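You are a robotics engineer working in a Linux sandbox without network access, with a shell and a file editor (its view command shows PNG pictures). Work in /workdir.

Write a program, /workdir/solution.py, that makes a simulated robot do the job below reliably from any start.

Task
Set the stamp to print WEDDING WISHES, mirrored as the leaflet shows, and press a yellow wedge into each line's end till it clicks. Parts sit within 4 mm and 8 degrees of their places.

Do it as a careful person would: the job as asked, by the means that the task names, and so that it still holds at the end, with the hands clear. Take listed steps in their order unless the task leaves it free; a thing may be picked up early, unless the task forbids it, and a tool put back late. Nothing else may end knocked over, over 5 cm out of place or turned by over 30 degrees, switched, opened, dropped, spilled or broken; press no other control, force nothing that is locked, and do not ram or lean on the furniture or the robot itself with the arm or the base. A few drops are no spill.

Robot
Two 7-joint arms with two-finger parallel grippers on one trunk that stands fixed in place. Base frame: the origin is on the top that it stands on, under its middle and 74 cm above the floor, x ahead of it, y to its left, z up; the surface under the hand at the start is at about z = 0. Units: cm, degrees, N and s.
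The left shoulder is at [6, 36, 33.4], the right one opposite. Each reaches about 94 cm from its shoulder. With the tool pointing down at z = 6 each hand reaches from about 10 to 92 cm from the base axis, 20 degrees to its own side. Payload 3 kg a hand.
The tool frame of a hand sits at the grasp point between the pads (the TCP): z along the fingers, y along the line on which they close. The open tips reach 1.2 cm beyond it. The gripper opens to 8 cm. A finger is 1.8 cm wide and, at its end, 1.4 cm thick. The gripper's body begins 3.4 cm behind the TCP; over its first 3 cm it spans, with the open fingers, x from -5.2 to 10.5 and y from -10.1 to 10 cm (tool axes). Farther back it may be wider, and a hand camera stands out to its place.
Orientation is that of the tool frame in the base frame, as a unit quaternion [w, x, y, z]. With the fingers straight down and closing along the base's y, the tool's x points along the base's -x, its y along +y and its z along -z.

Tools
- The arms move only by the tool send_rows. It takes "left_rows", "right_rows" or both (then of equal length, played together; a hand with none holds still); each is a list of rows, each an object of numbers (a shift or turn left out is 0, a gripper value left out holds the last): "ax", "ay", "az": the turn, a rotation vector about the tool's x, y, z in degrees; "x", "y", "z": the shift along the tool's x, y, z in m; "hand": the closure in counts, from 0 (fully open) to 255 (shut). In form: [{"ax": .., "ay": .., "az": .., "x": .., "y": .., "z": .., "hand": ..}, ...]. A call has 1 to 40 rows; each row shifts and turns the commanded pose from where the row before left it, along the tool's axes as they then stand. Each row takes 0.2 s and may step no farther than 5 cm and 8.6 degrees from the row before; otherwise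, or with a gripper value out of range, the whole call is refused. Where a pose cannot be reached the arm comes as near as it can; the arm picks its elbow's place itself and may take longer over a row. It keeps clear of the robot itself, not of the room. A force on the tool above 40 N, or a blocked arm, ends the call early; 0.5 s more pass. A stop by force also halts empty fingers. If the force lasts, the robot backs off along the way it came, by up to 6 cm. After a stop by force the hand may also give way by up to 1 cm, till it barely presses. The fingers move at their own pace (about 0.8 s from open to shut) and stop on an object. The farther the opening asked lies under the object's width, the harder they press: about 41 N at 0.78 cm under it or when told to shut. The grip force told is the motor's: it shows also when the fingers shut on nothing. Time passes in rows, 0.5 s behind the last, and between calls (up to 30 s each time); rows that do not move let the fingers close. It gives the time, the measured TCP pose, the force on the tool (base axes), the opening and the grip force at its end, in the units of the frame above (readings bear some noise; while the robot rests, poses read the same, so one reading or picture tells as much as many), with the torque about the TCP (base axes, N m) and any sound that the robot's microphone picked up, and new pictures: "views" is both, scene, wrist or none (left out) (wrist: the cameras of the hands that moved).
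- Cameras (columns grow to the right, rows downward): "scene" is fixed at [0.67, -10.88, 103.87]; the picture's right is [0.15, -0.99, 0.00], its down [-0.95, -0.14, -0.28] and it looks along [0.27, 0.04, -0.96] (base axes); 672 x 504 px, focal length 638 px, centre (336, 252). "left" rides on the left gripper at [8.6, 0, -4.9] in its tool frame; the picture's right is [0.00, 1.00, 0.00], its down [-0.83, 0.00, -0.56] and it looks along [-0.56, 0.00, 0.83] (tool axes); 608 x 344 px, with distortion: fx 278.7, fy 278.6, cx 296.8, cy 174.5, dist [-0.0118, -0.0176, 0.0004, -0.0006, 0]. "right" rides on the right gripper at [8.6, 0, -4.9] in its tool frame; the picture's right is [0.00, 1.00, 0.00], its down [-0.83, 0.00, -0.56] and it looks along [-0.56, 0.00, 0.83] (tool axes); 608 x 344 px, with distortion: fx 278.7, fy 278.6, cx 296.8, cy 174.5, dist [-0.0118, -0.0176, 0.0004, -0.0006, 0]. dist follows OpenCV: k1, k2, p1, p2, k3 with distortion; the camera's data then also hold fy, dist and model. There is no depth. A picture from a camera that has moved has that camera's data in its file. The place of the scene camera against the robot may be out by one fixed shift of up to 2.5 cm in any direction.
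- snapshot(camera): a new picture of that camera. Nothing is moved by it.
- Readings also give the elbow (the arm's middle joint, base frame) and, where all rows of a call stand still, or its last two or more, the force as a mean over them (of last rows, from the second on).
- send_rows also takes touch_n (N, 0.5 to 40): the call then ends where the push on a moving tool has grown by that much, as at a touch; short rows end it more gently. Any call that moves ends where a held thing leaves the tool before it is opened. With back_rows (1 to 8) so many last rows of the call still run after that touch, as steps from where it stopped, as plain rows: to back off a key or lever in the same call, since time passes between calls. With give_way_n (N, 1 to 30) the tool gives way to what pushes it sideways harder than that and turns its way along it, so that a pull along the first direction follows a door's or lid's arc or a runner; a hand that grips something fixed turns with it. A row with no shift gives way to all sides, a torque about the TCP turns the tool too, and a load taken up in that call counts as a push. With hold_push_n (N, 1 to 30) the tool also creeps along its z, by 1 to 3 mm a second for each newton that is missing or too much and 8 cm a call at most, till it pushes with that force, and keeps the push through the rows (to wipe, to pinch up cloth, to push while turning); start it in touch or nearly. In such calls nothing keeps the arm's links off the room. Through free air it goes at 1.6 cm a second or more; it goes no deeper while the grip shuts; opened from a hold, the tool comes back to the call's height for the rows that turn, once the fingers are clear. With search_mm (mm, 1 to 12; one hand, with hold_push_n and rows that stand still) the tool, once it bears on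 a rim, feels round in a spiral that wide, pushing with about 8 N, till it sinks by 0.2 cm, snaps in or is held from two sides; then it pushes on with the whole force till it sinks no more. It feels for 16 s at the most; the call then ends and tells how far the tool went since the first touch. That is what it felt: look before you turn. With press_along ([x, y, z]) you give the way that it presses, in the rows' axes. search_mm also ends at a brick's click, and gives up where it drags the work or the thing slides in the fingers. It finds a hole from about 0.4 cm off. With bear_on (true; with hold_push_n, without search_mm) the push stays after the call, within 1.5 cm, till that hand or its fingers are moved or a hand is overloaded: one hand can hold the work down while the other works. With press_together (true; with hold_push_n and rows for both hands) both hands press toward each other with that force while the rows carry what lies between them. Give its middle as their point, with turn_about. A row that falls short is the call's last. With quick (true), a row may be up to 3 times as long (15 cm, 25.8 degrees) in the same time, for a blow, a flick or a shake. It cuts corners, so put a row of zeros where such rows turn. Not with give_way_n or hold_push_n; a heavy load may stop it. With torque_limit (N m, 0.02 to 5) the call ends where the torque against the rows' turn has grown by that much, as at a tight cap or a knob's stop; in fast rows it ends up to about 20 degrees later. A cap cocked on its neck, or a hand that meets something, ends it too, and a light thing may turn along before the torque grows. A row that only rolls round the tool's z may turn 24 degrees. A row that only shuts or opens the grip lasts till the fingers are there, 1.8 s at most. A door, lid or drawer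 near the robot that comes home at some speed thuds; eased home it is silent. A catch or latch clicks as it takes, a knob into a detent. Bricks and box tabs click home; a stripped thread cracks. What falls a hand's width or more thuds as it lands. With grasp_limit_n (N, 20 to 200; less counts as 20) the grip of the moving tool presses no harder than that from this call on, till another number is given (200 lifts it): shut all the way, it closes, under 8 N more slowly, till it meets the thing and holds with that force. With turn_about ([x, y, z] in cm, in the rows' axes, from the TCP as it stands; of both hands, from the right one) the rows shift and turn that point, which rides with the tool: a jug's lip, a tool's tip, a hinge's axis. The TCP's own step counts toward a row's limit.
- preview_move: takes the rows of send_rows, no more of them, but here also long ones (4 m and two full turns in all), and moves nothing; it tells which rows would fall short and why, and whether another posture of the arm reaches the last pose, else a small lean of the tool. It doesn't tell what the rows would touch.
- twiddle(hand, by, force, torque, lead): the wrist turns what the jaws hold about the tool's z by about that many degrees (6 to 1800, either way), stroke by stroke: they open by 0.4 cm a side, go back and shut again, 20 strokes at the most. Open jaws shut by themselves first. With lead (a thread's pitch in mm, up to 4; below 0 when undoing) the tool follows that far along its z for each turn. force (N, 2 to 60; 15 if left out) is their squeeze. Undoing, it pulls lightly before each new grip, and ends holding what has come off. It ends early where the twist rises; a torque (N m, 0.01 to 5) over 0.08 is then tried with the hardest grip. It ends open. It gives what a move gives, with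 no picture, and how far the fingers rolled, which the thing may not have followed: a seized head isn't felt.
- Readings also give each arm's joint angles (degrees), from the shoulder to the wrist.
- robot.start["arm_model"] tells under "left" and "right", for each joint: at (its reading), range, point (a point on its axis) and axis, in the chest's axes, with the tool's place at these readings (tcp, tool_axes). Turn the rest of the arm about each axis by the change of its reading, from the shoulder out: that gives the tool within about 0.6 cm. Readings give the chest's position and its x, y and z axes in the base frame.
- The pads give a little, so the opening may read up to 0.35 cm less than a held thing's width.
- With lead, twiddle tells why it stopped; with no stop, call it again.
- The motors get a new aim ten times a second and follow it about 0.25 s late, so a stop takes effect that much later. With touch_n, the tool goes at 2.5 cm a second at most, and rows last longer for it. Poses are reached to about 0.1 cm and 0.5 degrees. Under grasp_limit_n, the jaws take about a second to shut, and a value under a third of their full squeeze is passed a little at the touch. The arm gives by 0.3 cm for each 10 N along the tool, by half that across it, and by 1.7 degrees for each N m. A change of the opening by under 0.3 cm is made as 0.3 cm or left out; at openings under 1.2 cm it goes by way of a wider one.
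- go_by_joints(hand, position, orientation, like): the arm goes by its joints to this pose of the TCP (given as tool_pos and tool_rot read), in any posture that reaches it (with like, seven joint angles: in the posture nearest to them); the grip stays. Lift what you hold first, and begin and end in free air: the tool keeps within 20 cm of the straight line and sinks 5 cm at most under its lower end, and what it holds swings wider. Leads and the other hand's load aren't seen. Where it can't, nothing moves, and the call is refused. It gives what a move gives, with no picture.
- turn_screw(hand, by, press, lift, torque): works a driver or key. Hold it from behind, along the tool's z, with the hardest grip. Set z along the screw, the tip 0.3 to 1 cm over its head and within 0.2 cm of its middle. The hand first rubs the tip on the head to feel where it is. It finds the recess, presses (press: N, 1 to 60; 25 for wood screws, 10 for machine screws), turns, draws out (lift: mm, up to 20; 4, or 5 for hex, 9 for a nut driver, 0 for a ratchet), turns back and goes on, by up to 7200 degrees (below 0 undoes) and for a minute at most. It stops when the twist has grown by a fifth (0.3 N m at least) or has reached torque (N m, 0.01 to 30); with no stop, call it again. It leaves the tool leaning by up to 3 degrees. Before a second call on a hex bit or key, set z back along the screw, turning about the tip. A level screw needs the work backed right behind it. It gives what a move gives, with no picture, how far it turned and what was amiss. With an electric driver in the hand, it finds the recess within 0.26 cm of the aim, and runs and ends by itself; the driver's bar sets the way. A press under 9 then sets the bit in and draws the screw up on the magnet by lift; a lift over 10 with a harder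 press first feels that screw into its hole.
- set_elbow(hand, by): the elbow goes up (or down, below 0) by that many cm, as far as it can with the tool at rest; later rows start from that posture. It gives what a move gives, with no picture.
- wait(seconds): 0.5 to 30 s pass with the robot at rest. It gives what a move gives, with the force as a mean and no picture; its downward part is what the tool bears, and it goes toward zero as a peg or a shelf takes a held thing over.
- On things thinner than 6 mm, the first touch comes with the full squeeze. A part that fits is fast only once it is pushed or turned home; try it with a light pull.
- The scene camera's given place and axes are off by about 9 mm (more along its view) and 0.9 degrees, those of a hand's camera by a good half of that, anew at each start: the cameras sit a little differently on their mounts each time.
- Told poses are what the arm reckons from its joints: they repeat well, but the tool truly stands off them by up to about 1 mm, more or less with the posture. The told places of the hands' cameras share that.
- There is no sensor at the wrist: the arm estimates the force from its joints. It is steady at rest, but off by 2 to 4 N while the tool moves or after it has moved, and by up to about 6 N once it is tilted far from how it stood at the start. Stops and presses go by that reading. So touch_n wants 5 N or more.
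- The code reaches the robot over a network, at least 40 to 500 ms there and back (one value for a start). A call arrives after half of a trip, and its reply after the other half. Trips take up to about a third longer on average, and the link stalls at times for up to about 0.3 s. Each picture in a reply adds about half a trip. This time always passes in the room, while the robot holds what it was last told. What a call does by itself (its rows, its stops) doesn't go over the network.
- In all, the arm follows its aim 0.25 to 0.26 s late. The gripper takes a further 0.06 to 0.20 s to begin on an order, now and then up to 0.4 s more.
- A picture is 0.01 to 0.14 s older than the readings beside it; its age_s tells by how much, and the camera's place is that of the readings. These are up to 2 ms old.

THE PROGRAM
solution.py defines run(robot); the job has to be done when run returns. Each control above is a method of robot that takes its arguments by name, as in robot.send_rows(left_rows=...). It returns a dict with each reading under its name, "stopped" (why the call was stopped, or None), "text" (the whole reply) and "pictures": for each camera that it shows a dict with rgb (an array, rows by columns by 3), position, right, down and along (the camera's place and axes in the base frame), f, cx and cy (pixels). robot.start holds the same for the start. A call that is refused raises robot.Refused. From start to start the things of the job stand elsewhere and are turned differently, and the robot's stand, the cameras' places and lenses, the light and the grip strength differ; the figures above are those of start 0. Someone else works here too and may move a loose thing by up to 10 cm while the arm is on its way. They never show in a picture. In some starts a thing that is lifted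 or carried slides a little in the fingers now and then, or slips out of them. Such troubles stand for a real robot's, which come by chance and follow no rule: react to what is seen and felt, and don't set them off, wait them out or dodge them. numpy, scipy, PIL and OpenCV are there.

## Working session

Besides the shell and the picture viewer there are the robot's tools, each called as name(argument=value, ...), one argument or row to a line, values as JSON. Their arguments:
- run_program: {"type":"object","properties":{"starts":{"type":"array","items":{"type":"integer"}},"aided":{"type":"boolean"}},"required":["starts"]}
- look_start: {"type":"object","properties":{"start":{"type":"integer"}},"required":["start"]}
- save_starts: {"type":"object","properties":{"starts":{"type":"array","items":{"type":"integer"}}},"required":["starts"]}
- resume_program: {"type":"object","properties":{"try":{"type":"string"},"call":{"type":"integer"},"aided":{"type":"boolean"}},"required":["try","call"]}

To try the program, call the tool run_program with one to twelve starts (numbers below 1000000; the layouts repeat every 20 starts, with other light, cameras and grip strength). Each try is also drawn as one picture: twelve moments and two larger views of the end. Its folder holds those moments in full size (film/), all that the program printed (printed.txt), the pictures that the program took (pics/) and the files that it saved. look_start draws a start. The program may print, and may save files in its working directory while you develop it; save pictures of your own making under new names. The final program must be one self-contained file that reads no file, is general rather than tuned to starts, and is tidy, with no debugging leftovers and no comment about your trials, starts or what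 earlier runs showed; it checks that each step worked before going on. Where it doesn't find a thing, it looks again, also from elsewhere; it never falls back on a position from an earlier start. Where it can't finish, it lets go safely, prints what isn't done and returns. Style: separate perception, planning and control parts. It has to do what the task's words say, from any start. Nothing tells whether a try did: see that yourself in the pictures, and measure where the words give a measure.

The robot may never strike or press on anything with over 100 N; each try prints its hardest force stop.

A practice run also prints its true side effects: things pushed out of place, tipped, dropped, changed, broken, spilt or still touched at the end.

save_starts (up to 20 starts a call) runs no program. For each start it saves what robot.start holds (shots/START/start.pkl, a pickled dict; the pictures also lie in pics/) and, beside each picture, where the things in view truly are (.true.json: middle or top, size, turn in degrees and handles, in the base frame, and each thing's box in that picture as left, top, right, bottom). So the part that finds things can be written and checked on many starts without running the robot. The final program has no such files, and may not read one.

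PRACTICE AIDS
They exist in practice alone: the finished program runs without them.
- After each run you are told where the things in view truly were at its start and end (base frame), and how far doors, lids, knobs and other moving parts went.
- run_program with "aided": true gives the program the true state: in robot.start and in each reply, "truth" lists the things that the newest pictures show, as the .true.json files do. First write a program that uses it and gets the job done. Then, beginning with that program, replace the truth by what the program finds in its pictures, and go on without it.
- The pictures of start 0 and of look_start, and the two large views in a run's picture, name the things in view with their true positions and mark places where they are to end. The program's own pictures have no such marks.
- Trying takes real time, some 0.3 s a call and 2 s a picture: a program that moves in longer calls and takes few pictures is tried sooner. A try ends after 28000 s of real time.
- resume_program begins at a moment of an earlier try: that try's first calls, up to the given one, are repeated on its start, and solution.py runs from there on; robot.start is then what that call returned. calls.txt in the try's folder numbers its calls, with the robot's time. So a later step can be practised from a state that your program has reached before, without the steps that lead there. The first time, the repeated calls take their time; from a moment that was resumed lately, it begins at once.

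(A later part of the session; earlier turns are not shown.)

run_program(
  starts=[4,5,19,9],
  aided=true,
)

```text
start 4: the program ran to its end; ended at 642 s after 374 calls; force stops 0; side effects: none; picture: runs/012_start4/film.png
truly, at the start (base frame, cm): type holder middle [29.1, -7.0, 1.4], turned 34.0 degrees; letter w block middle [29.0, -39.5, 1.5], turned -86.0 degrees; letter e block middle [32.0, 11.1, 1.5], turned -112.0 degrees; letter d block middle [36.0, -46.5, 1.5], turned -90.0 degrees; letter d block middle [37.9, 21.8, 1.5], turned 152.0 degrees; letter i block middle [28.6, 28.5, 1.5], turned -173.0 degrees; letter n block middle [36.0, -32.5, 1.5], turned -86.0 degrees; letter g block middle [43.0, 18.5, 1.5], turned -97.0 degrees; letter w block middle [51.3, -41.2, 1.1], turned -170.0 degrees; letter i block middle [29.2, 36.8, 1.1], turned 55.0 degrees; letter s block middle [29.0, -46.5, 1.5], turned -81.0 degrees; letter h block middle [36.0, -39.5, 1.5], turned -93.0 degrees; letter e block middle [27.1, 14.8, 1.5], turned 169.0 degrees; letter s block middle [36.7, 33.6, 1.1], turned 36.0 degrees; locking wedge middle [43.0, 11.5, 1.3], turned -90.0 degrees; locking wedge middle [29.0, -32.5, 1.3], turned -90.0 degrees
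truly, at the end (base frame, cm): type holder middle [29.4, -6.8, 1.4], turned 34.0 degrees; letter w block middle [34.9, -5.7, 2.9], turned 34.0 degrees; letter e block middle [31.9, -2.7, 2.9], turned 34.0 degrees; letter d block middle [28.9, -4.7, 2.9], turned 34.0 degrees; letter d block middle [30.4, -3.7, 2.9], turned 34.0 degrees; letter i block middle [33.4, -6.7, 2.9], turned -146.0 degrees; letter n block middle [25.9, -6.8, 2.9], turned -146.0 degrees; letter g block middle [24.4, -7.8, 2.9], turned 34.0 degrees; letter w block middle [33.4, -1.7, 2.9], turned 34.0 degrees; letter i block middle [27.4, -5.7, 2.9], turned 34.0 degrees; letter s block middle [31.9, -7.7, 2.9], turned -146.0 degrees; letter h block middle [30.4, -8.7, 2.9], turned -146.0 degrees; letter e block middle [28.8, -9.8, 2.9], turned 34.0 degrees; letter s block middle [36.7, 33.6, 1.1], turned 36.0 degrees; locking wedge middle [26.3, -11.4, 2.7], turned -146.0 degrees; locking wedge middle [23.0, -8.7, 2.7], turned -145.0 degrees
the D isn't where it was
the D isn't where it was
no move for S
click True
click False
seated 14 views 69 real 482s

start 5: the program ran to its end; ended at 702 s after 345 calls; force stops 0; side effects: none; picture: runs/012_start5/film.png
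truly, at the start (base frame, cm): type holder middle [38.5, 1.7, 1.4], turned 37.0 degrees; letter w block middle [29.0, -24.5, 1.5], turned -86.0 degrees; letter e block middle [28.4, 49.3, 1.1], turned -104.0 degrees; letter d block middle [36.0, -31.5, 1.5], turned -90.0 degrees; letter d block middle [27.3, 34.8, 1.5], turned 15.0 degrees; letter i block middle [24.7, 38.7, 1.5], turned 175.0 degrees; letter n block middle [36.0, -17.5, 1.5], turned -86.0 degrees; letter g block middle [43.0, 33.5, 1.5], turned -97.0 degrees; letter w block middle [40.9, -41.6, 1.1], turned 33.0 degrees; letter i block middle [28.2, 44.5, 1.5], turned -143.0 degrees; letter s block middle [29.0, -31.5, 1.5], turned -81.0 degrees; letter h block middle [36.0, -24.5, 1.5], turned -93.0 degrees; letter e block middle [31.0, 29.9, 1.5], turned -40.0 degrees; letter s block middle [27.1, 27.0, 1.5], turned 1.0 degrees; locking wedge middle [43.0, 26.5, 1.3], turned -90.0 degrees; locking wedge middle [29.0, -17.5, 1.3], turned -90.0 degrees
truly, at the end (base frame, cm): type holder middle [39.1, 2.1, 1.4], turned 36.0 degrees; letter e block middle [38.8, -0.6, 2.9], turned 36.0 degrees; letter d block middle [38.5, 4.2, 2.9], turned 36.0 degrees; letter i block middle [37.0, 3.2, 2.9], turned 36.0 degrees; letter n block middle [35.6, 2.1, 2.9], turned -144.0 degrees; letter g block middle [34.1, 1.0, 2.9], turned 36.0 degrees; letter i block middle [28.2, 44.5, 1.5], turned -143.0 degrees; letter s block middle [41.7, 1.5, 2.9], turned -145.0 degrees; letter h block middle [40.3, 0.4, 2.9], turned -145.0 degrees; letter s block middle [37.3, -1.7, 2.9], turned 36.0 degrees; locking wedge middle [32.7, 0.0, 2.7], turned -143.0 degrees; baby t-shirt middle [31.6, -53.6, 3.1], its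 own corners (two of the hem, then the upper outer ends) [[26.7, -56.2, 0.2], [30.3, -55.1, 0.2], [39.6, -58.7, 0.4], [27.9, -44.3, 0.1]], the middle of its top edge [39.9, -48.9, 0.8], 24% lying open; napkin middle [35.6, 65.8, 2.0], its own corners [[32.5, 75.3, 0.1], [31.4, 68.1, 0.8], [35.3, 52.7, 0.1], [39.8, 74.1, 0.1]], 29% lying open; blue letter tray middle [36.0, 33.5, 0.6], turned -90.0 degrees
no move for I
click True
click True
seated 14 views 66 real 505s

start 19: the program ran to its end; ended at 963 s after 532 calls; force stops 0; side effects: none; picture: runs/012_start19/film.png
truly, at the start (base frame, cm): type holder middle [29.0, 3.6, 1.4], turned -164.0 degrees; letter w block middle [28.1, -24.6, 1.5], turned -92.0 degrees; letter e block middle [25.2, 31.3, 1.5], turned 156.0 degrees; letter d block middle [34.2, -32.3, 1.5], turned -96.0 degrees; letter d block middle [34.9, 28.7, 1.5], turned 101.0 degrees; letter i block middle [26.2, 37.2, 1.5], turned 35.0 degrees; letter n block middle [35.8, -18.4, 1.5], turned -92.0 degrees; letter g block middle [43.0, 33.5, 1.5], turned -97.0 degrees; letter w block middle [41.3, -35.3, 1.5], turned 91.0 degrees; letter i block middle [24.4, 41.4, 1.5], turned -91.0 degrees; letter s block middle [27.3, -31.5, 1.5], turned -87.0 degrees; letter h block middle [35.0, -25.3, 1.5], turned -99.0 degrees; letter e block middle [24.6, 27.1, 1.5], turned -79.0 degrees; letter s block middle [27.6, 53.0, 1.1], turned 164.0 degrees; locking wedge middle [43.0, 26.5, 1.3], turned -90.0 degrees; locking wedge middle [28.9, -17.6, 1.3], turned -96.0 degrees
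truly, at the end (base frame, cm): type holder middle [28.2, 3.4, 1.4], turned -164.0 degrees; letter w block middle [22.9, -0.3, 2.9], turned -164.0 degrees; letter e block middle [29.6, 6.0, 2.9], turned -163.0 degrees; letter d block middle [26.3, 0.8, 2.9], turned -164.0 degrees; letter d block middle [28.1, 1.3, 2.9], turned -164.0 degrees; letter i block middle [24.3, 4.5, 2.9], turned -163.0 degrees; letter n block middle [31.6, 2.3, 2.9], turned 17.0 degrees; letter g block middle [33.8, 2.9, 2.9], turned -164.0 degrees; letter w block middle [22.6, 4.0, 2.9], turned -163.0 degrees; letter i block middle [29.8, 1.8, 2.9], turned 16.0 degrees; letter s block middle [26.1, 5.0, 2.9], turned 17.0 degrees; letter h block middle [27.9, 5.5, 2.9], turned 17.0 degrees; letter e block middle [24.6, 0.2, 2.9], turned -164.0 degrees; letter s block middle [27.6, 53.0, 1.1], turned 164.0 degrees; locking wedge middle [43.0, 26.5, 1.3], turned -90.0 degrees; locking wedge middle [32.9, 6.9, 2.7], turned 16.0 degrees
the D isn't where it was
the D isn't where it was
no move for S
the wedge doesn't go into the groove
the wedge met something over the groove
the wedge met something over the groove
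the wedge met something over the groove
the wedge met something over the groove
the wedge met something over the groove
the wedge met something over the groove
the wedge met something over the groove
click True
seated 13 views 85 real 735s

start 9: the program ran to its end; ended at 454 s after 272 calls; force stops 0; side effects: none; picture: runs/012_start9/film.png
truly, at the start (base frame, cm): type holder middle [27.3, -9.2, 1.4], turned -168.0 degrees; letter w block middle [27.3, -44.7, 1.5], turned -87.0 degrees; letter e block middle [36.7, 21.1, 1.5], turned 103.0 degrees; letter d block middle [34.2, -51.8, 1.5], turned -91.0 degrees; letter d block middle [24.9, 21.7, 1.5], turned -104.0 degrees; letter i block middle [28.1, 8.1, 1.5], turned 159.0 degrees; letter n block middle [34.5, -37.8, 1.5], turned -87.0 degrees; letter g block middle [43.0, 13.5, 1.5], turned -97.0 degrees; letter w block middle [42.2, -51.2, 1.5], turned 38.0 degrees; letter i block middle [23.3, 31.4, 1.1], turned -129.0 degrees; letter s block middle [27.2, -51.7, 1.5], turned -82.0 degrees; letter h block middle [34.3, -44.8, 1.5], turned -94.0 degrees; letter e block middle [19.7, 6.7, 1.1], turned -174.0 degrees; letter s block middle [35.9, 15.6, 1.5], turned 132.0 degrees; locking wedge middle [43.0, 6.5, 1.3], turned -90.0 degrees; locking wedge middle [27.5, -37.7, 1.3], turned -91.0 degrees
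truly, at the end (base frame, cm): type holder middle [26.9, -9.1, 1.4], turned -169.0 degrees; letter w block middle [27.3, -44.7, 1.5], turned -87.0 degrees; letter e block middle [36.7, 21.1, 1.5], turned 103.0 degrees; letter d block middle [26.6, -11.3, 2.9], turned -168.0 degrees; letter d block middle [24.8, -11.6, 2.9], turned -168.0 degrees; letter i block middle [28.1, 8.1, 1.5], turned 159.0 degrees; letter n block middle [30.4, -10.5, 2.9], turned 10.0 degrees; letter g block middle [43.0, 13.5, 1.5], turned -97.0 degrees; letter w block middle [21.3, -12.4, 2.9], turned -168.0 degrees; letter i block middle [28.5, -10.9, 2.9], turned 11.0 degrees; letter s block middle [27.2, -51.7, 1.5], turned -82.0 degrees; letter h block middle [34.3, -44.8, 1.5], turned -94.0 degrees; letter e block middle [23.1, -12.0, 2.9], turned -168.0 degrees; letter s block middle [35.9, 15.6, 1.5], turned 132.0 degrees; locking wedge middle [43.0, 6.5, 1.3], turned -90.0 degrees; locking wedge middle [27.5, -37.7, 1.3], turned -91.0 degrees
the D isn't where it was
(most recent call last):
  File "solution.py", line 1737, in run
    try: _run(_Robot(robot))
         ~~~~^^^^^^^^^^^^^^^
  File "solution.py", line 1668, in run
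    Job(robot).run()
    ~~~~~~~~~~~~~~^^
  File "solution.py", line 1661, in run
    self.fill(slot)
    ~~~~~~~~~^^^^^^
  File "solution.py", line 1648, in fill
    self.take(hand, move)
    ~~~~~~~~~^^^^^^^^^^^^
  File "solution.py", line 1709, in wrapped
    t = time.process_time(); out = fn(*a, **k)
                                   ~~^^^^^^^^^
  File "solution.py", line 1489, in take
    self.go(hand, space.above(move.take), opening=opening, look=True)
    ~~~~~~~^^^^^^^^^^^^^^^^^^^^^^^^^^^^^^^^^^^^^^^^^^^^^^^^^^^^^^^^^^
  File "solution.py", line 1427, in go
    hand.travel(route, **options)
    ~~~~~~~~~~~^^^^^^^^^^^^^^^^^^
  File "solution.py", line 1343, in travel
    self.send(tool_poses(path[1:]), **options)
    ~~~~~~~~~^^^^^^^^^^^^^^^^^^^^^^^^^^^^^^^^^
  File "solution.py", line 1315, in send
    self.read(self.robot.send_rows(**{f"{self.name}_rows": rows}, views=views, **options))
              ~~~~~~~~~~~~~~~~~~~~^^^^^^^^^^^^^^^^^^^^^^^^^^^^^^^^^^^^^^^^^^^^^^^^^^^^^^^
  File "solution.py", line 1692, in call
    out = getattr(s.r, name)(**k); s.n += 1
           ~~~~~~~~~~~~^^
Refused: row 1 steps farther than a row can; nothing moved

seated 6 views 44 real 326s
```

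```bash
cd /workdir; ls; ls runs | tail -20; wc -l src/*.py; cat src/10_basics.py src/20_view.py
```

```text
dev
pics
runs
shots
solution.py
src
start0
tmp
009_start15
009_start17
009_start19
009_start22
009_start26
009_start28
009_start34
009_start38
009_start43
009_start5
009_start7
010_start13
010_start19
010_start38
010_start4
011_start4
012_start19
012_start4
012_start5
012_start9
  168 src/10_basics.py
  132 src/20_view.py
   47 src/25_fit.py
  154 src/30_holder.py
   17 src/35_font.py
  136 src/40_parts.py
   36 src/45_boxes.py
  118 src/50_scene.py
  105 src/55_find.py
  211 src/60_plan.py
  137 src/65_moves.py
  120 src/70_hand.py
  289 src/80_job.py
 1670 total
"""Sets the greeting stamp to WEDDING WISHES and locks both lines with their wedges.

Units are cm, degrees, N and s. A pose is a 4 x 4 matrix in the robot's base frame.
The file has four parts: geometry, perception, planning and control.
"""
import itertools
from collections import Counter
from dataclasses import dataclass
from functools import cached_property

import cv2
import numpy as np
from scipy.optimize import least_squares
from scipy.spatial.transform import Rotation

# =====================================================================================
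# Geometry: poses and the shapes of the things
# =====================================================================================

UP = np.array([0.0, 0.0, 1.0])
CORNER_SIGNS = np.array(list(itertools.product((-1.0, 1.0), repeat=3)))

# Holder frame: origin under its middle, x toward the lines' first letters, y toward the top line.
HOLDER_SIZE = np.array([17.03, 8.83, 2.7])
GROOVE_WIDTH = 2.28
GROOVE_FLOOR = 1.8
LINES = (("WEDDING", 2.055, 14.05), ("WISHES", -2.055, 12.23))  # word, groove's y and length

# Part frame: origin in its middle, x along the line, y toward the letter's top, z out of the type.
WEDGE = "wedge"
BLOCK_SIZE = np.array([1.8, 2.2, 2.2])
WEDGE_SIZE = np.array([1.2, 2.2, 1.8])
RELIEF = 0.18  # the red type stands this far proud of the wood
TRAY_SIZE = np.array([26.2, 26.2, 99.0])
TRAY_FLOOR = 0.4
TRAY_RIM = 1.2
CLOTH_HEIGHT = 4.0


def pose(position=(0, 0, 0), turn=(0, 0, 0)):
    """The pose with this position and this rotation vector."""
    result = np.eye(4)
    result[:3, :3] = cv2.Rodrigues(np.radians(np.asarray(turn, float)))[0]
    result[:3, 3] = position
    return result


def flat_pose(position, yaw):
    return pose(position, (0, 0, yaw))


def shifted(frame, shift):
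    """The frame moved along the base's axes."""
    return pose(shift) @ frame


def inverse(frame):
    result = np.eye(4)
    result[:3, :3] = frame[:3, :3].T
    result[:3, 3] = -frame[:3, :3].T @ frame[:3, 3]
    return result


def transform(frame, points):
    return np.asarray(points, float) @ frame[:3, :3].T + frame[:3, 3]


def turn_of(frame):
    return Rotation.from_matrix(frame[:3, :3]).as_rotvec(degrees=True)


def yaw_of(frame):
    return np.degrees(np.arctan2(frame[1, 0], frame[0, 0]))


def lean_of(frame):
    """The angle between the frame's z and the vertical."""
    return np.degrees(np.arccos(np.clip(frame[2, 2], -1, 1)))


def wrap(angle):
    return (angle + 180.0) % 360.0 - 180.0


def heading(angle):
    return np.array([np.cos(np.radians(angle)), np.sin(np.radians(angle)), 0.0])


def unit(vectors):
    return vectors / np.maximum(np.linalg.norm(vectors, axis=-1, keepdims=True), 1e-9)


def gap(a, b):
    """The level distance between two poses."""
    return float(np.linalg.norm(a[:2, 3] - b[:2, 3]))


def size_of(kind):
    return WEDGE_SIZE if kind == WEDGE else BLOCK_SIZE


def corners(frame, size):
    return transform(frame, CORNER_SIGNS * size / 2)


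def box_distance(points, frame, size):
    """Distances of points from a box, below zero inside it."""
    beyond = np.abs(transform(inverse(frame), points)) - size / 2
    return np.linalg.norm(np.maximum(beyond, 0), axis=-1) + np.minimum(beyond.max(-1), 0)


def rod_distance(points, start, end):
    """Distances of points from the line between two ends."""
    run = np.subtract(end, start)
    share = np.clip((points - start) @ run / (run @ run), 0, 1)
    return np.linalg.norm(points - start - share[..., None] * run, axis=-1)


def settled(frame, size, level):
    """Where a box comes to rest on this level, when it drops onto its lowest face."""
    k = np.argmax(np.abs(frame[2, :3]))
    normal = frame[:3, k] * np.sign(frame[2, k])
    turn = unit(np.cross(normal, UP)) * np.degrees(np.arccos(min(normal[2], 1.0)))
    return pose((*frame[:2, 3], level + size[k] / 2), turn) @ pose(turn=turn_of(frame))


def finger_corners(opening, side):
    """The corners of one finger in the tool frame, as two convex pieces."""
    sections = ((1.2, 0.9, 0.0, 1.4), (-0.9, 0.95, 0.0, 1.6), (-3.4, 1.1, 1.0, 2.8))
    rings = [[(x, side * (opening / 2 + y), z) for x in (-half, half) for y in (inner, outer)]
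             for z, half, inner, outer in sections]
    return [np.array(rings[0] + rings[1]), np.array(rings[1] + rings[2])]


@dataclass(eq=False)
class Part:
    """A letter block or a wedge. Its kind is None while no letter on it has been seen."""
    kind: str
    pose: np.ndarray
    score: float = 0.0

    @property
    def size(self):
        return size_of(self.kind)

    @property
    def upright(self):
        return self.kind is not None and lean_of(self.pose) < 8

    def carried_by(self, frame):
        """This part, given in a frame, as seen from outside of that frame."""
        return Part(self.kind, frame @ self.pose, self.score)


def list_slots():
    """The parts as they are to sit in the holder's frame, in the order of the job."""
    letters, wedges = [], []
    for word, y, length in LINES:
        for k, letter in enumerate(word):
            x = length / 2 - (k + 0.5) * BLOCK_SIZE[0]
            letters.append(Part(letter, pose((x, y, GROOVE_FLOOR + BLOCK_SIZE[2] / 2))))
        wedges.append(Part(WEDGE, pose((-len(word) * BLOCK_SIZE[0] / 2, y, GROOVE_FLOOR + WEDGE_SIZE[2] / 2))))
    return letters + wedges


SLOTS = list_slots()


# =====================================================================================
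# Perception
# =====================================================================================

class Lens:
    """A hand camera's optics, and the correction of its told place on the hand."""

    def __init__(self, picture):
        self.focal = np.array([picture["f"], picture.get("fy", picture["f"])])
        self.centre = np.array([picture["cx"], picture["cy"]])
        self.dist = np.asarray(picture.get("dist", np.zeros(5)), float)
        self.correction = np.eye(4)
        self.floor = 0.0  # the table's height as this arm reckons it, taken off all its poses
        rows, columns = picture["rgb"].shape[:2]
        pixels = np.stack(np.meshgrid(np.arange(columns), np.arange(rows)), -1).astype(float)
        matrix = np.array([[self.focal[0], 0, self.centre[0]],
                           [0, self.focal[1], self.centre[1]], [0, 0, 1]])
        flat = cv2.undistortPoints(pixels.reshape(-1, 1, 2), matrix, self.dist)
        self.rays = np.dstack([flat.reshape(rows, columns, 2), np.ones((rows, columns))])

    def project(self, points):
        """Pixels of points in the camera's frame; those out of its field land far outside."""
        depth = np.maximum(points[..., 2], 0.3)
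        x, y = points[..., 0] / depth, points[..., 1] / depth
        k1, k2, p1, p2, k3 = self.dist
        r2 = np.minimum(x * x + y * y, 2.0)
        radial = 1 + r2 * (k1 + r2 * (k2 + r2 * k3))
        x, y = (x * radial + 2 * p1 * x * y + p2 * (r2 + 2 * x * x),
                y * radial + p1 * (r2 + 2 * y * y) + 2 * p2 * x * y)
        return np.stack([x, y], -1) * self.focal + self.centre


def sample(image, pixels):
    """The image's values at pixels of any shape, zero outside it."""
    flat = np.clip(pixels, -1e4, 1e4).reshape(-1, 2).astype(np.float32)
    padded = np.pad(flat, ((0, -len(flat) % 256 + 256), (0, 0))).reshape(-1, 256, 2)
    values = cv2.remap(image, padded[..., 0], padded[..., 1], cv2.INTER_LINEAR)
    return values.reshape(-1, *image.shape[2:])[:len(flat)].reshape(
        *pixels.shape[:-1], *image.shape[2:])


class View:
    """One picture of a hand camera, with the state of that hand."""

    def __init__(self, picture, lens, tool, opening):
        self.lens, self.told_tool, self.opening = lens, tool, opening
        self.rgb = cv2.GaussianBlur(picture["rgb"].astype(np.float32), (0, 0), 0.6)
        axes = np.array([picture["right"], picture["down"], picture["along"]], float).T
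        self.told_camera = pose(picture["position"], Rotation.from_matrix(axes).as_rotvec(degrees=True))
        self.held = None  # the corners of what the fingers hold, in the tool frame

    @property
    def tool(self):
        return shifted(self.told_tool, -self.lens.floor * UP)

    @property
    def camera(self):
        return shifted(self.told_camera @ self.lens.correction, -self.lens.floor * UP)

    @property
    def eye(self):
        return self.camera[:3, 3]

    @cached_property
    def redness(self):
        red, green, _ = cv2.split(self.rgb)
        return (red - green) / (red + green + 20)

    @cached_property
    def yellowness(self):
        red, green, blue = cv2.split(self.rgb)
        warm = np.minimum(red, green)
        return (warm - blue) / (warm + blue + 20)

    def project(self, points):
        return self.lens.project(transform(inverse(self.camera), points))

    def on_level(self, pixel, height):
        """The point at this height that the pixel shows."""
        ray = self.camera[:3, :3] @ self.lens.rays[int(round(pixel[1])), int(round(pixel[0]))]
        return self.eye + ray * (height - self.eye[2]) / min(ray[2], -1e-3)

    def free_mask(self, solids=(), margin=3, with_held=True):
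        """One where neither the hand, nor what it holds, nor the given convex solids show."""
        pieces = finger_corners(self.opening, 1) + finger_corners(self.opening, -1)
        if with_held and self.held is not None:
            pieces.append(self.held)
        hidden = np.zeros(self.rgb.shape[:2], np.uint8)
        for solid in [transform(self.tool, piece) for piece in pieces] + list(solids):
            if transform(inverse(self.camera), solid)[:, 2].min() > 0.5:
                outline = np.clip(self.project(solid), -3000, 3000).round().astype(np.int32)
                cv2.fillConvexPoly(hidden, cv2.convexHull(outline), 1)
        hidden[[0, -1]] = hidden[:, [0, -1]] = 1
        hidden = cv2.dilate(hidden, np.ones((2 * margin + 1, 2 * margin + 1), np.uint8))
        return 1 - hidden.astype(np.float32)


class Plan:
    """A level grid on which pictures are laid out as if seen from straight above."""

    def __init__(self, low, high, height, scale):
        self.low, self.scale = np.asarray(low, float), scale
        x, y = np.meshgrid(np.arange(low[0], high[0], 1 / scale),
                           np.arange(low[1], high[1], 1 / scale))
        self.points = np.dstack([x, y, np.full(x.shape, float(height))])

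    def draw(self, view, image):
        """The image on the grid, and where the view has a free sight of the grid."""
        pixels = view.project(self.points)
        return sample(image, pixels), sample(view.free_mask(), pixels) > 0.99

    def blend(self, views, feature):
        """The mean of a feature over all views, and where any of them sees the grid."""
        drawn = [self.draw(view, feature(view)) for view in views]
        count = sum(seen.astype(np.float32) for _, seen in drawn)
        return sum(image * seen for image, seen in drawn) / np.maximum(count, 1), count > 0


def find_rectangle(plan, image, size, yaws, allowed=1.0):
    """The level pose at which a rectangle stands out most from its surround, and by how much."""
    reach = np.ceil(np.linalg.norm(size) / 2 + 2.5)
    offsets = Plan((-reach, -reach), (reach + 0.1, reach + 0.1), 0, plan.scale).points
    scores = []
    for yaw in yaws:
        depth = box_distance(offsets, flat_pose((0, 0, 0), yaw), np.array([*size, 99]))
        inside, around = depth < 0, (depth > 0.3) & (depth < 2.2)
        kernel = inside / inside.sum() - around / around.sum()
        scores.append(allowed * cv2.filter2D(image, -1, kernel, borderType=cv2.BORDER_REPLICATE))
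    k, row, column = np.unravel_index(np.argmax(scores), np.shape(scores))
    return flat_pose(plan.points[row, column] * [1, 1, 0], yaws[k]), scores[k][row, column]
```

```bash
cd /workdir; cat src/70_hand.py src/80_job.py
```

```text
# =====================================================================================
# Control
# =====================================================================================

TOUCH_FORCE = 8


class Trouble(Exception):
    """A step didn't work; the job goes on from the state that it left."""


class Dropped(Trouble):
    """The fingers have lost their part."""


class Hand:
    """Moves one hand, and keeps track of its commanded pose (aim) and of what it holds."""

    def __init__(self, robot, arm):
        self.robot, self.arm, self.name = robot, arm, arm.name
        self.lens = Lens(robot.start["pictures"][self.name])
        self.held = None  # a Part in the tool frame
        self.read(robot.start)
        self.aim = self.tool

    def read(self, reply):
        w, x, y, z = reply[f"{self.name}_tool_rot"]
        self.told = pose(reply[f"{self.name}_tool_pos"], Rotation.from_quat([x, y, z, w]).as_rotvec(degrees=True))
        self.opening = reply[f"{self.name}_opening"]
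        self.push = reply[f"{self.name}_wrist_force"][2]
        self.reply = reply

    @property
    def tool(self):
        return shifted(self.told, -self.lens.floor * UP)

    @property
    def stance(self):
        return self.arm.stance_of(self.tool)

    def rows(self, poses):
        steps = [inverse(a) @ b for a, b in zip([self.aim, *poses], poses)]
        return [dict(zip(("x", "y", "z", "ax", "ay", "az"), map(float, [*step[:3, 3] / 100, *turn_of(step)])))
                for step in steps]

    def send(self, poses, opening=None, look=False, **options):
        """Takes the aim through these poses, a row each. Gives whether a touch ended that early."""
        poses = list(poses) + [poses[-1]] * look
        for first in range(0, len(poses), 40):
            rows = self.rows(poses[first:first + 40])
            if opening is not None:
                rows[0]["hand"] = int(np.clip(round((8 - opening) * 255 / 8), 0, 255))
            views = "wrist" if look and first + 40 >= len(poses) else "none"
            self.read(self.robot.send_rows(**{f"{self.name}_rows": rows}, views=views, **options))
            stopped = self.reply["stopped"]
            touched = bool(stopped) and "row's line" in stopped
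            if touched:
                line = unit((poses[-1] - self.aim)[:3, 3])
                self.aim = shifted(self.aim, line * (line @ (self.tool - self.aim)[:3, 3]))
            else:
                self.aim = self.tool if stopped else poses[first:first + 40][-1]
            if self.held is not None and self.opening < width_of(self.held) - 0.6:
                raise Dropped(f"the {self.held.kind} slipped out of the {self.name} hand")
            if touched:
                return True
            if stopped:
                raise Trouble(stopped)
        return False

    def view(self):
        """The picture that the last move took."""
        view = View(self.reply["pictures"][self.name], self.lens, self.told, self.opening)
        if self.held is not None:
            view.held = corners(self.held.pose, self.held.size + 0.3)
        return view

    def travel(self, stances, **options):
        """Goes through free air along these corners, with a halt at each."""
        path, step = [self.stance], 4.0 if self.held is None else 3.0
        for corner in stances:
            path += [path[-1]] * (len(path) > 1) + list(stances_between(path[-1], corner, step, 7.0))
        self.send(tool_poses(path[1:]), **options)

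    def can_travel(self, stances):
        """Whether the robot itself finds every pose along these corners in reach."""
        path = [self.stance]
        for corner in stances:
            path += list(stances_between(path[-1], corner, 20, 40))
        reply = self.robot.preview_move(**{f"{self.name}_rows": self.rows(tool_poses(path[1:41]))})
        return "fall short" not in reply["text"]

    def glide(self, aim, step, **options):
        """Takes the aim straight to a pose."""
        change = inverse(self.aim) @ aim
        shift, turn = change[:3, 3], turn_of(change)
        count = int(np.ceil(max(1, np.linalg.norm(shift) / step, np.linalg.norm(turn) / 5)))
        return self.send([self.aim @ pose(shift * k / count, turn * k / count) for k in range(1, count + 1)],
                         **options)

    def steer(self, target, step=1.5, **options):
        """Moves the aim by as much as the tool stands off the target."""
        return self.glide(target @ inverse(self.tool) @ self.aim, step, **options)

    def rise(self, height, **options):
        """Goes straight up to this height, if it is lower."""
        self.glide(shifted(self.aim, UP * max(height - self.aim[2, 3], 0)), 1.2, **options)

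    def sink(self, height, touch=TOUCH_FORCE):
        """Goes straight down to this height, or till it touches. Gives how far above it ends."""
        self.glide(shifted(self.aim, UP * (height - self.tool[2, 3])), 0.4, touch_n=touch)
        return self.tool[2, 3] - height

    def grip(self):
        self.send([self.aim], opening=0, grasp_limit_n=50)

    def release(self, opening):
        self.held = None
        self.send([self.aim], opening=opening)


SURVEY_PLACES = ((41, 43), (27, 43), (27, 20), (40, 20))  # for the left hand; mirrored for the right
CALIBRATION_VIEWS = ((0, 0, 24), (70, 30, 19), (0, 34, 15), (-70, 30, 19), (-140, 25, 19))  # yaw, slant, distance
LEADS = {False: 0.6, True: 0.3}  # a block or a wedge comes down this far short of its place
HOVER = 0.3
RELEASE_OPENING = 2.7
PRESS_LIMIT = 33


class Unfinished(Exception):
    """The job can't go on."""


class Job:
    def __init__(self, robot):
        self.scene = Scene()
        left, right = Arm("left"), Arm("right")
        self.hands = {arm: Hand(robot, arm) for arm in (right, left)}
        self.spaces = {arm: Space(self.scene, arm, other, other.park) for arm, other in ((right, left), (left, right))}
        self.planner = Planner(self.scene, list(self.spaces.values()))

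    # ---- Getting about ----

    def leave_start(self):
        """Draws both hands out from between the leaflet and the shelf, and parks one of them."""
        for hand in self.hands.values():
            x, y, z, yaw, pitch = hand.stance
            if x > 39:
                hand.travel([(back, y, min(z, 28), yaw, pitch) for back in (max(x - 4, 39), 39)])
        for other, hand in itertools.permutations(self.hands.values()):
            route = Space(self.scene, hand.arm, other.arm, other.stance).route(hand.stance, hand.arm.park)
            if route:
                return hand.travel(route, opening=0)
        raise Unfinished("the arms are in each other's way")

    def park(self, hand):
        if effort(hand.stance, hand.arm.park) > 3:
            self.go(hand, hand.arm.park)

    def make_way(self, hand):
        self.park(self.hands[self.spaces[hand.arm].other])

    def go(self, hand, stance, **options):
        route = self.spaces[hand.arm].route(hand.stance, stance)
        if route is None:
            raise Trouble(f"the {hand.name} hand has no free way to {np.round(stance)}")
        hand.travel(route, **options)

    def look(self, hand, target, yaw, slant, distance, leeway=60):
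        """A list with a view of the target, taken about as asked; empty where none can be had."""
        self.make_way(hand)
        space = self.spaces[hand.arm]
        stance = space.vantage(np.array(target, float), yaw, slant, distance, leeway)
        route = None if stance is None else space.route(hand.stance, stance)
        if route is None or not hand.can_travel(route):
            return []
        hand.travel(route, look=True, opening=0)
        return [hand.view()]

    # ---- Learning the scene ----

    def explore(self):
        """Finds the leaflet and the holder, calibrates both cameras on it, and finds the parts."""
        surveys = {hand: [view for x, y in SURVEY_PLACES for view in self.look(hand, (x, y * hand.arm.side, 0), 0, 0, 30)]
                   for hand in self.hands.values()}
        views = sum(surveys.values(), [])
        self.scene.leaflet = find_leaflet(views) or self.scene.leaflet
        self.scene.holder = find_holder(views, self.scene.leaflet)
        for hand in reversed(surveys):
            self.calibrate(hand, surveys[hand])
        self.scene.map_table(views)
        self.scene.loose = merge_sightings([part for view in views for part in upright_parts(view, self.scene)])

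    def calibrate(self, hand, survey):
        for _ in range(3):
            top = transform(self.scene.holder, HOLDER_SIZE * UP)
            views = [view for yaw, slant, distance in CALIBRATION_VIEWS
                     for view in self.look(hand, top, hand.arm.azimuth(top) + yaw * hand.arm.side, slant, distance)]
            holder, shares = calibrate(views + views_of(survey, self.scene.holder), self.scene.holder)
            if sum(share > 0.6 for share in shares[:len(views)]) >= 3:
                self.scene.holder = holder
                return
        raise Unfinished("calibration")

    def notice(self, view):
        """Adds the upright parts that a view shows, where they aren't known yet."""
        for part in upright_parts(view, self.scene):
            if not any(known.kind == part.kind and gap(known.pose, part.pose) < 1 for known in self.scene.loose):
                self.scene.loose = [known for known in self.scene.loose if gap(known.pose, part.pose) > 1.7] + [part]

    # ---- Moving one part ----

    def choose(self, slot):
        """The best move for this slot that the robot can carry out, or None."""
        for move in itertools.islice(self.planner.moves(slot), 12):
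            hand, space = self.hands[move.space.arm], move.space
            over_take, over_put = space.above(move.take), space.above(move.put)
            there, on = space.route(hand.stance, over_take), space.route(over_take, over_put)
            if there and on:
                self.make_way(hand)
                if hand.can_travel([*there, move.take, over_take, *on, move.put]):
                    return move
        return None

    def take(self, hand, move):
        space, part = move.space, move.part
        grip = held_at(move.take, part)
        opening = width_of(grip) + FINGER_PLAY
        self.go(hand, space.above(move.take), opening=opening, look=True)
        view = hand.view()
        found = locate_upright(view, part, self.scene)
        if found is None:
            self.scene.loose.remove(part)
            self.notice(view)
            raise Trouble(f"the {part.kind} isn't where it was")
        if part.kind in REVERSIBLE and found.pose[:3, 0] @ part.pose[:3, 0] < 0:
            found.pose = found.pose @ flat_pose((0, 0, 0), 180)
        part.pose = found.pose
        self.notice(view)
        take = hand.arm.stance_of(part.pose @ inverse(grip.pose))
        if space.clearance(take, opening, [part])[0] < -0.15 or space.reach(take)[0] < -0.4:
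            raise Trouble(f"the {part.kind} can't be taken as planned")
        hand.steer(tool_poses([*take[:2], take[2] + 2.6, *take[3:]]))
        if hand.sink(take[2]) > 0.35:
            raise Trouble(f"the fingers met something over the {part.kind}")
        hand.grip()
        if abs(hand.opening - width_of(grip) + 0.1) > 0.25:
            raise Trouble(f"the fingers didn't close on the {part.kind}")
        self.scene.loose.remove(part)
        hand.held = Part(part.kind, shifted(grip.pose, (inverse(hand.tool) @ part.pose - grip.pose)[:3, 3] * [1, 0, 1]))
        hand.rise(space.above(take)[2])

    def set_down(self, hand, put):
        """Lowers the held part onto the table at this stance, and lets it go."""
        over = self.spaces[hand.arm].above(put)
        self.go(hand, over)
        hand.steer(tool_poses([*put[:2], put[2] + 1.2, *put[3:]]))
        hand.sink(put[2] - 0.05)
        part = hand.held.carried_by(hand.tool)
        part.pose = settled(part.pose, part.size, self.scene.levels_at(put[:3])[0])
        hand.release(width_of(hand.held) + FINGER_PLAY)
        self.scene.loose.append(part)
        hand.rise(over[2])

    def track_holder(self, view):
        """Measures the holder anew in a close view. Gives whether it is about where it was."""
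        holder, share = fit_holder([view], self.scene.holder, self.scene.seated.values(), 0.03, 0.3, (8, 5, 3, 2.5))
        if share < 0.65 or gap(holder, self.scene.holder) > 0.5:
            return False
        self.scene.holder = flat_pose(holder[:3, 3] * [1, 1, 0], yaw_of(holder))
        return True

    def find_holder_again(self, hand):
        """Looks for the holder from above, round where it was."""
        views, place = [], self.scene.holder[:3, 3]
        for shift in ((3, 0, 0), (-6, 0, 0), (10, 0, 0), (0, 12, 0), (0, -12, 0)):
            views += self.look(hand, place + shift, 0, 0, 28)
            holder = find_holder(views, self.scene.leaflet, self.scene.seated.values(), 0.1) if views else None
            if holder is not None:
                self.scene.holder = holder
                return
        raise Unfinished("the holder can't be found")

    def seat(self, hand, slot):
        """Puts the held part into its slot, lets it go and looks whether it sits there."""
        space = self.spaces[hand.arm]
        for _ in range(3):
            put = hand.arm.stance_of(self.tool_for(hand, slot, LEADS[slot.kind == WEDGE]))
            if space.reach(put)[0] < -0.6:
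                raise Trouble(f"the place of the {slot.kind} is out of this hand's reach")
            self.go(hand, space.above(put), look=True)
            view = hand.view()
            if self.track_holder(view):
                break
            self.find_holder_again(hand)
        else:
            raise Trouble("the holder doesn't show well")
        seen = locate_held(view, hand.held)
        if seen.score > 0.9:
            hand.held = seen
        self.insert(hand, slot)
        if slot.kind == WEDGE:
            print("click", self.press(hand, self.tool_for(hand, slot)[2, 3]))
        else:
            ends_line = SLOTS[SLOTS.index(slot) + 1].pose[1, 3] != slot.pose[1, 3]
            hand.steer(shifted(self.tool_for(hand, slot, -0.15 if ends_line else 0.0), 0.15 * UP), 0.25)
        hand.release(RELEASE_OPENING)
        hand.rise(space.above(put)[2], look=True)
        view = hand.view()
        self.scene.seated[slot] = slot
        self.track_holder(view)
        seated = locate_seated(view, slot, self.scene.holder)
        if seated is None:
            raise Unfinished(f"the {slot.kind} doesn't sit in its place")
        self.scene.seated[slot] = seated

    def tool_for(self, hand, slot, back=0.0, aside=0.0):
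        """The tool's pose with the held part in its slot, or so far back along the line and aside."""
        return self.scene.holder @ slot.pose @ pose((-back, aside, 0)) @ inverse(hand.held.pose)

    def insert(self, hand, slot):
        """Lowers the held part into the groove, trying a little aside where it meets the rim."""
        wedge, depth = slot.kind == WEDGE, HOLDER_SIZE[2] - GROOVE_FLOOR
        target = self.tool_for(hand, slot, LEADS[wedge])
        hand.steer(shifted(target, (BLOCK_SIZE[2] + 0.6) * UP))
        if hand.sink(target[2, 3] + depth + HOVER) > 0.3:
            raise Trouble(f"the {slot.kind} met something over the groove")
        for forward, aside in ((0, 0), (1, 0.07), (1, -0.07), (-1, 0.07), (-1, -0.07), (2, 0.14), (2, -0.14)):
            for dither in (0, 0, 0.04, -0.04, 0.07):
                target = self.tool_for(hand, slot, (0 if wedge else LEADS[wedge]) - 0.1 * forward + dither, aside)
                hand.steer(shifted(target, (depth + HOVER) * UP), 0.5)
                off = inverse(target) @ hand.tool
                if abs(off[1, 3]) < 0.035 and abs(yaw_of(off)) < 0.7 and abs(off[0, 3]) < (0.08 if wedge else 0.15):
                    break
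            if hand.sink(target[2, 3] + 0.15) < 0.35:
                return
            hand.rise(target[2, 3] + depth + HOVER)
        raise Trouble(f"the {slot.kind} doesn't go into the groove")

    @staticmethod
    def press(hand, height):
        """Pushes down in small steps from this height on. Gives whether the wedge clicked."""
        clicked = False
        for depth in np.arange(0.2, 1.7, 0.2):
            hand.glide(shifted(hand.aim, UP * (height - depth - hand.aim[2, 3])), 0.2)
            clicked = bool(hand.reply.get("heard"))
            if clicked or hand.push > PRESS_LIMIT:
                break
        hand.rise(hand.tool[2, 3])
        return clicked

    # ---- The whole job ----

    def search(self, hand, place):
        """Looks for parts from above, round a place."""
        for shift in ((3, 0, 0), (-6, 0, 0), (10, 0, 0)):
            for view in self.look(hand, np.array([*place[:2], 0]) + shift, hand.arm.azimuth(place), 0, 22):
                self.notice(view)
            if not self.missing():
                return

    def missing(self):
        known = self.scene.loose + list(self.scene.seated.values())
        return Counter(slot.kind for slot in SLOTS) - Counter(part.kind for part in known)

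    def recover(self, hand, trouble):
        """Frees the hand after a step that didn't work, and looks for what has gone missing."""
        space, place = self.spaces[hand.arm], hand.stance
        if isinstance(trouble, Dropped) or hand.held is None:
            hand.release(RELEASE_OPENING)
        hand.rise(space.above(np.zeros(5))[2] + 1.2)
        if hand.held is not None:
            put = self.planner.resting_stance(space, hand.held, place[4], place)
            self.set_down(hand, put)
        if self.missing():
            self.search(hand, place)

    def fill(self, slot):
        for _ in range(8):
            if slot in self.scene.seated:
                return
            move = self.choose(slot)
            if move is None:
                print("no move for", slot.kind)
                return
            hand = self.hands[move.space.arm]
            try:
                self.take(hand, move)
                if move.seats:
                    self.seat(hand, slot)
                else:
                    self.set_down(hand, move.put)
            except Trouble as trouble:
                print(trouble)
                self.recover(hand, trouble)

    def run(self):
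        self.leave_start()
        self.explore()
        for slot in SLOTS:
            self.fill(slot)
        for hand in self.hands.values():
            self.park(hand)


def run(robot):
    try:
        Job(robot).run()
    except Unfinished as reason:
        print("Not done:", reason)
```

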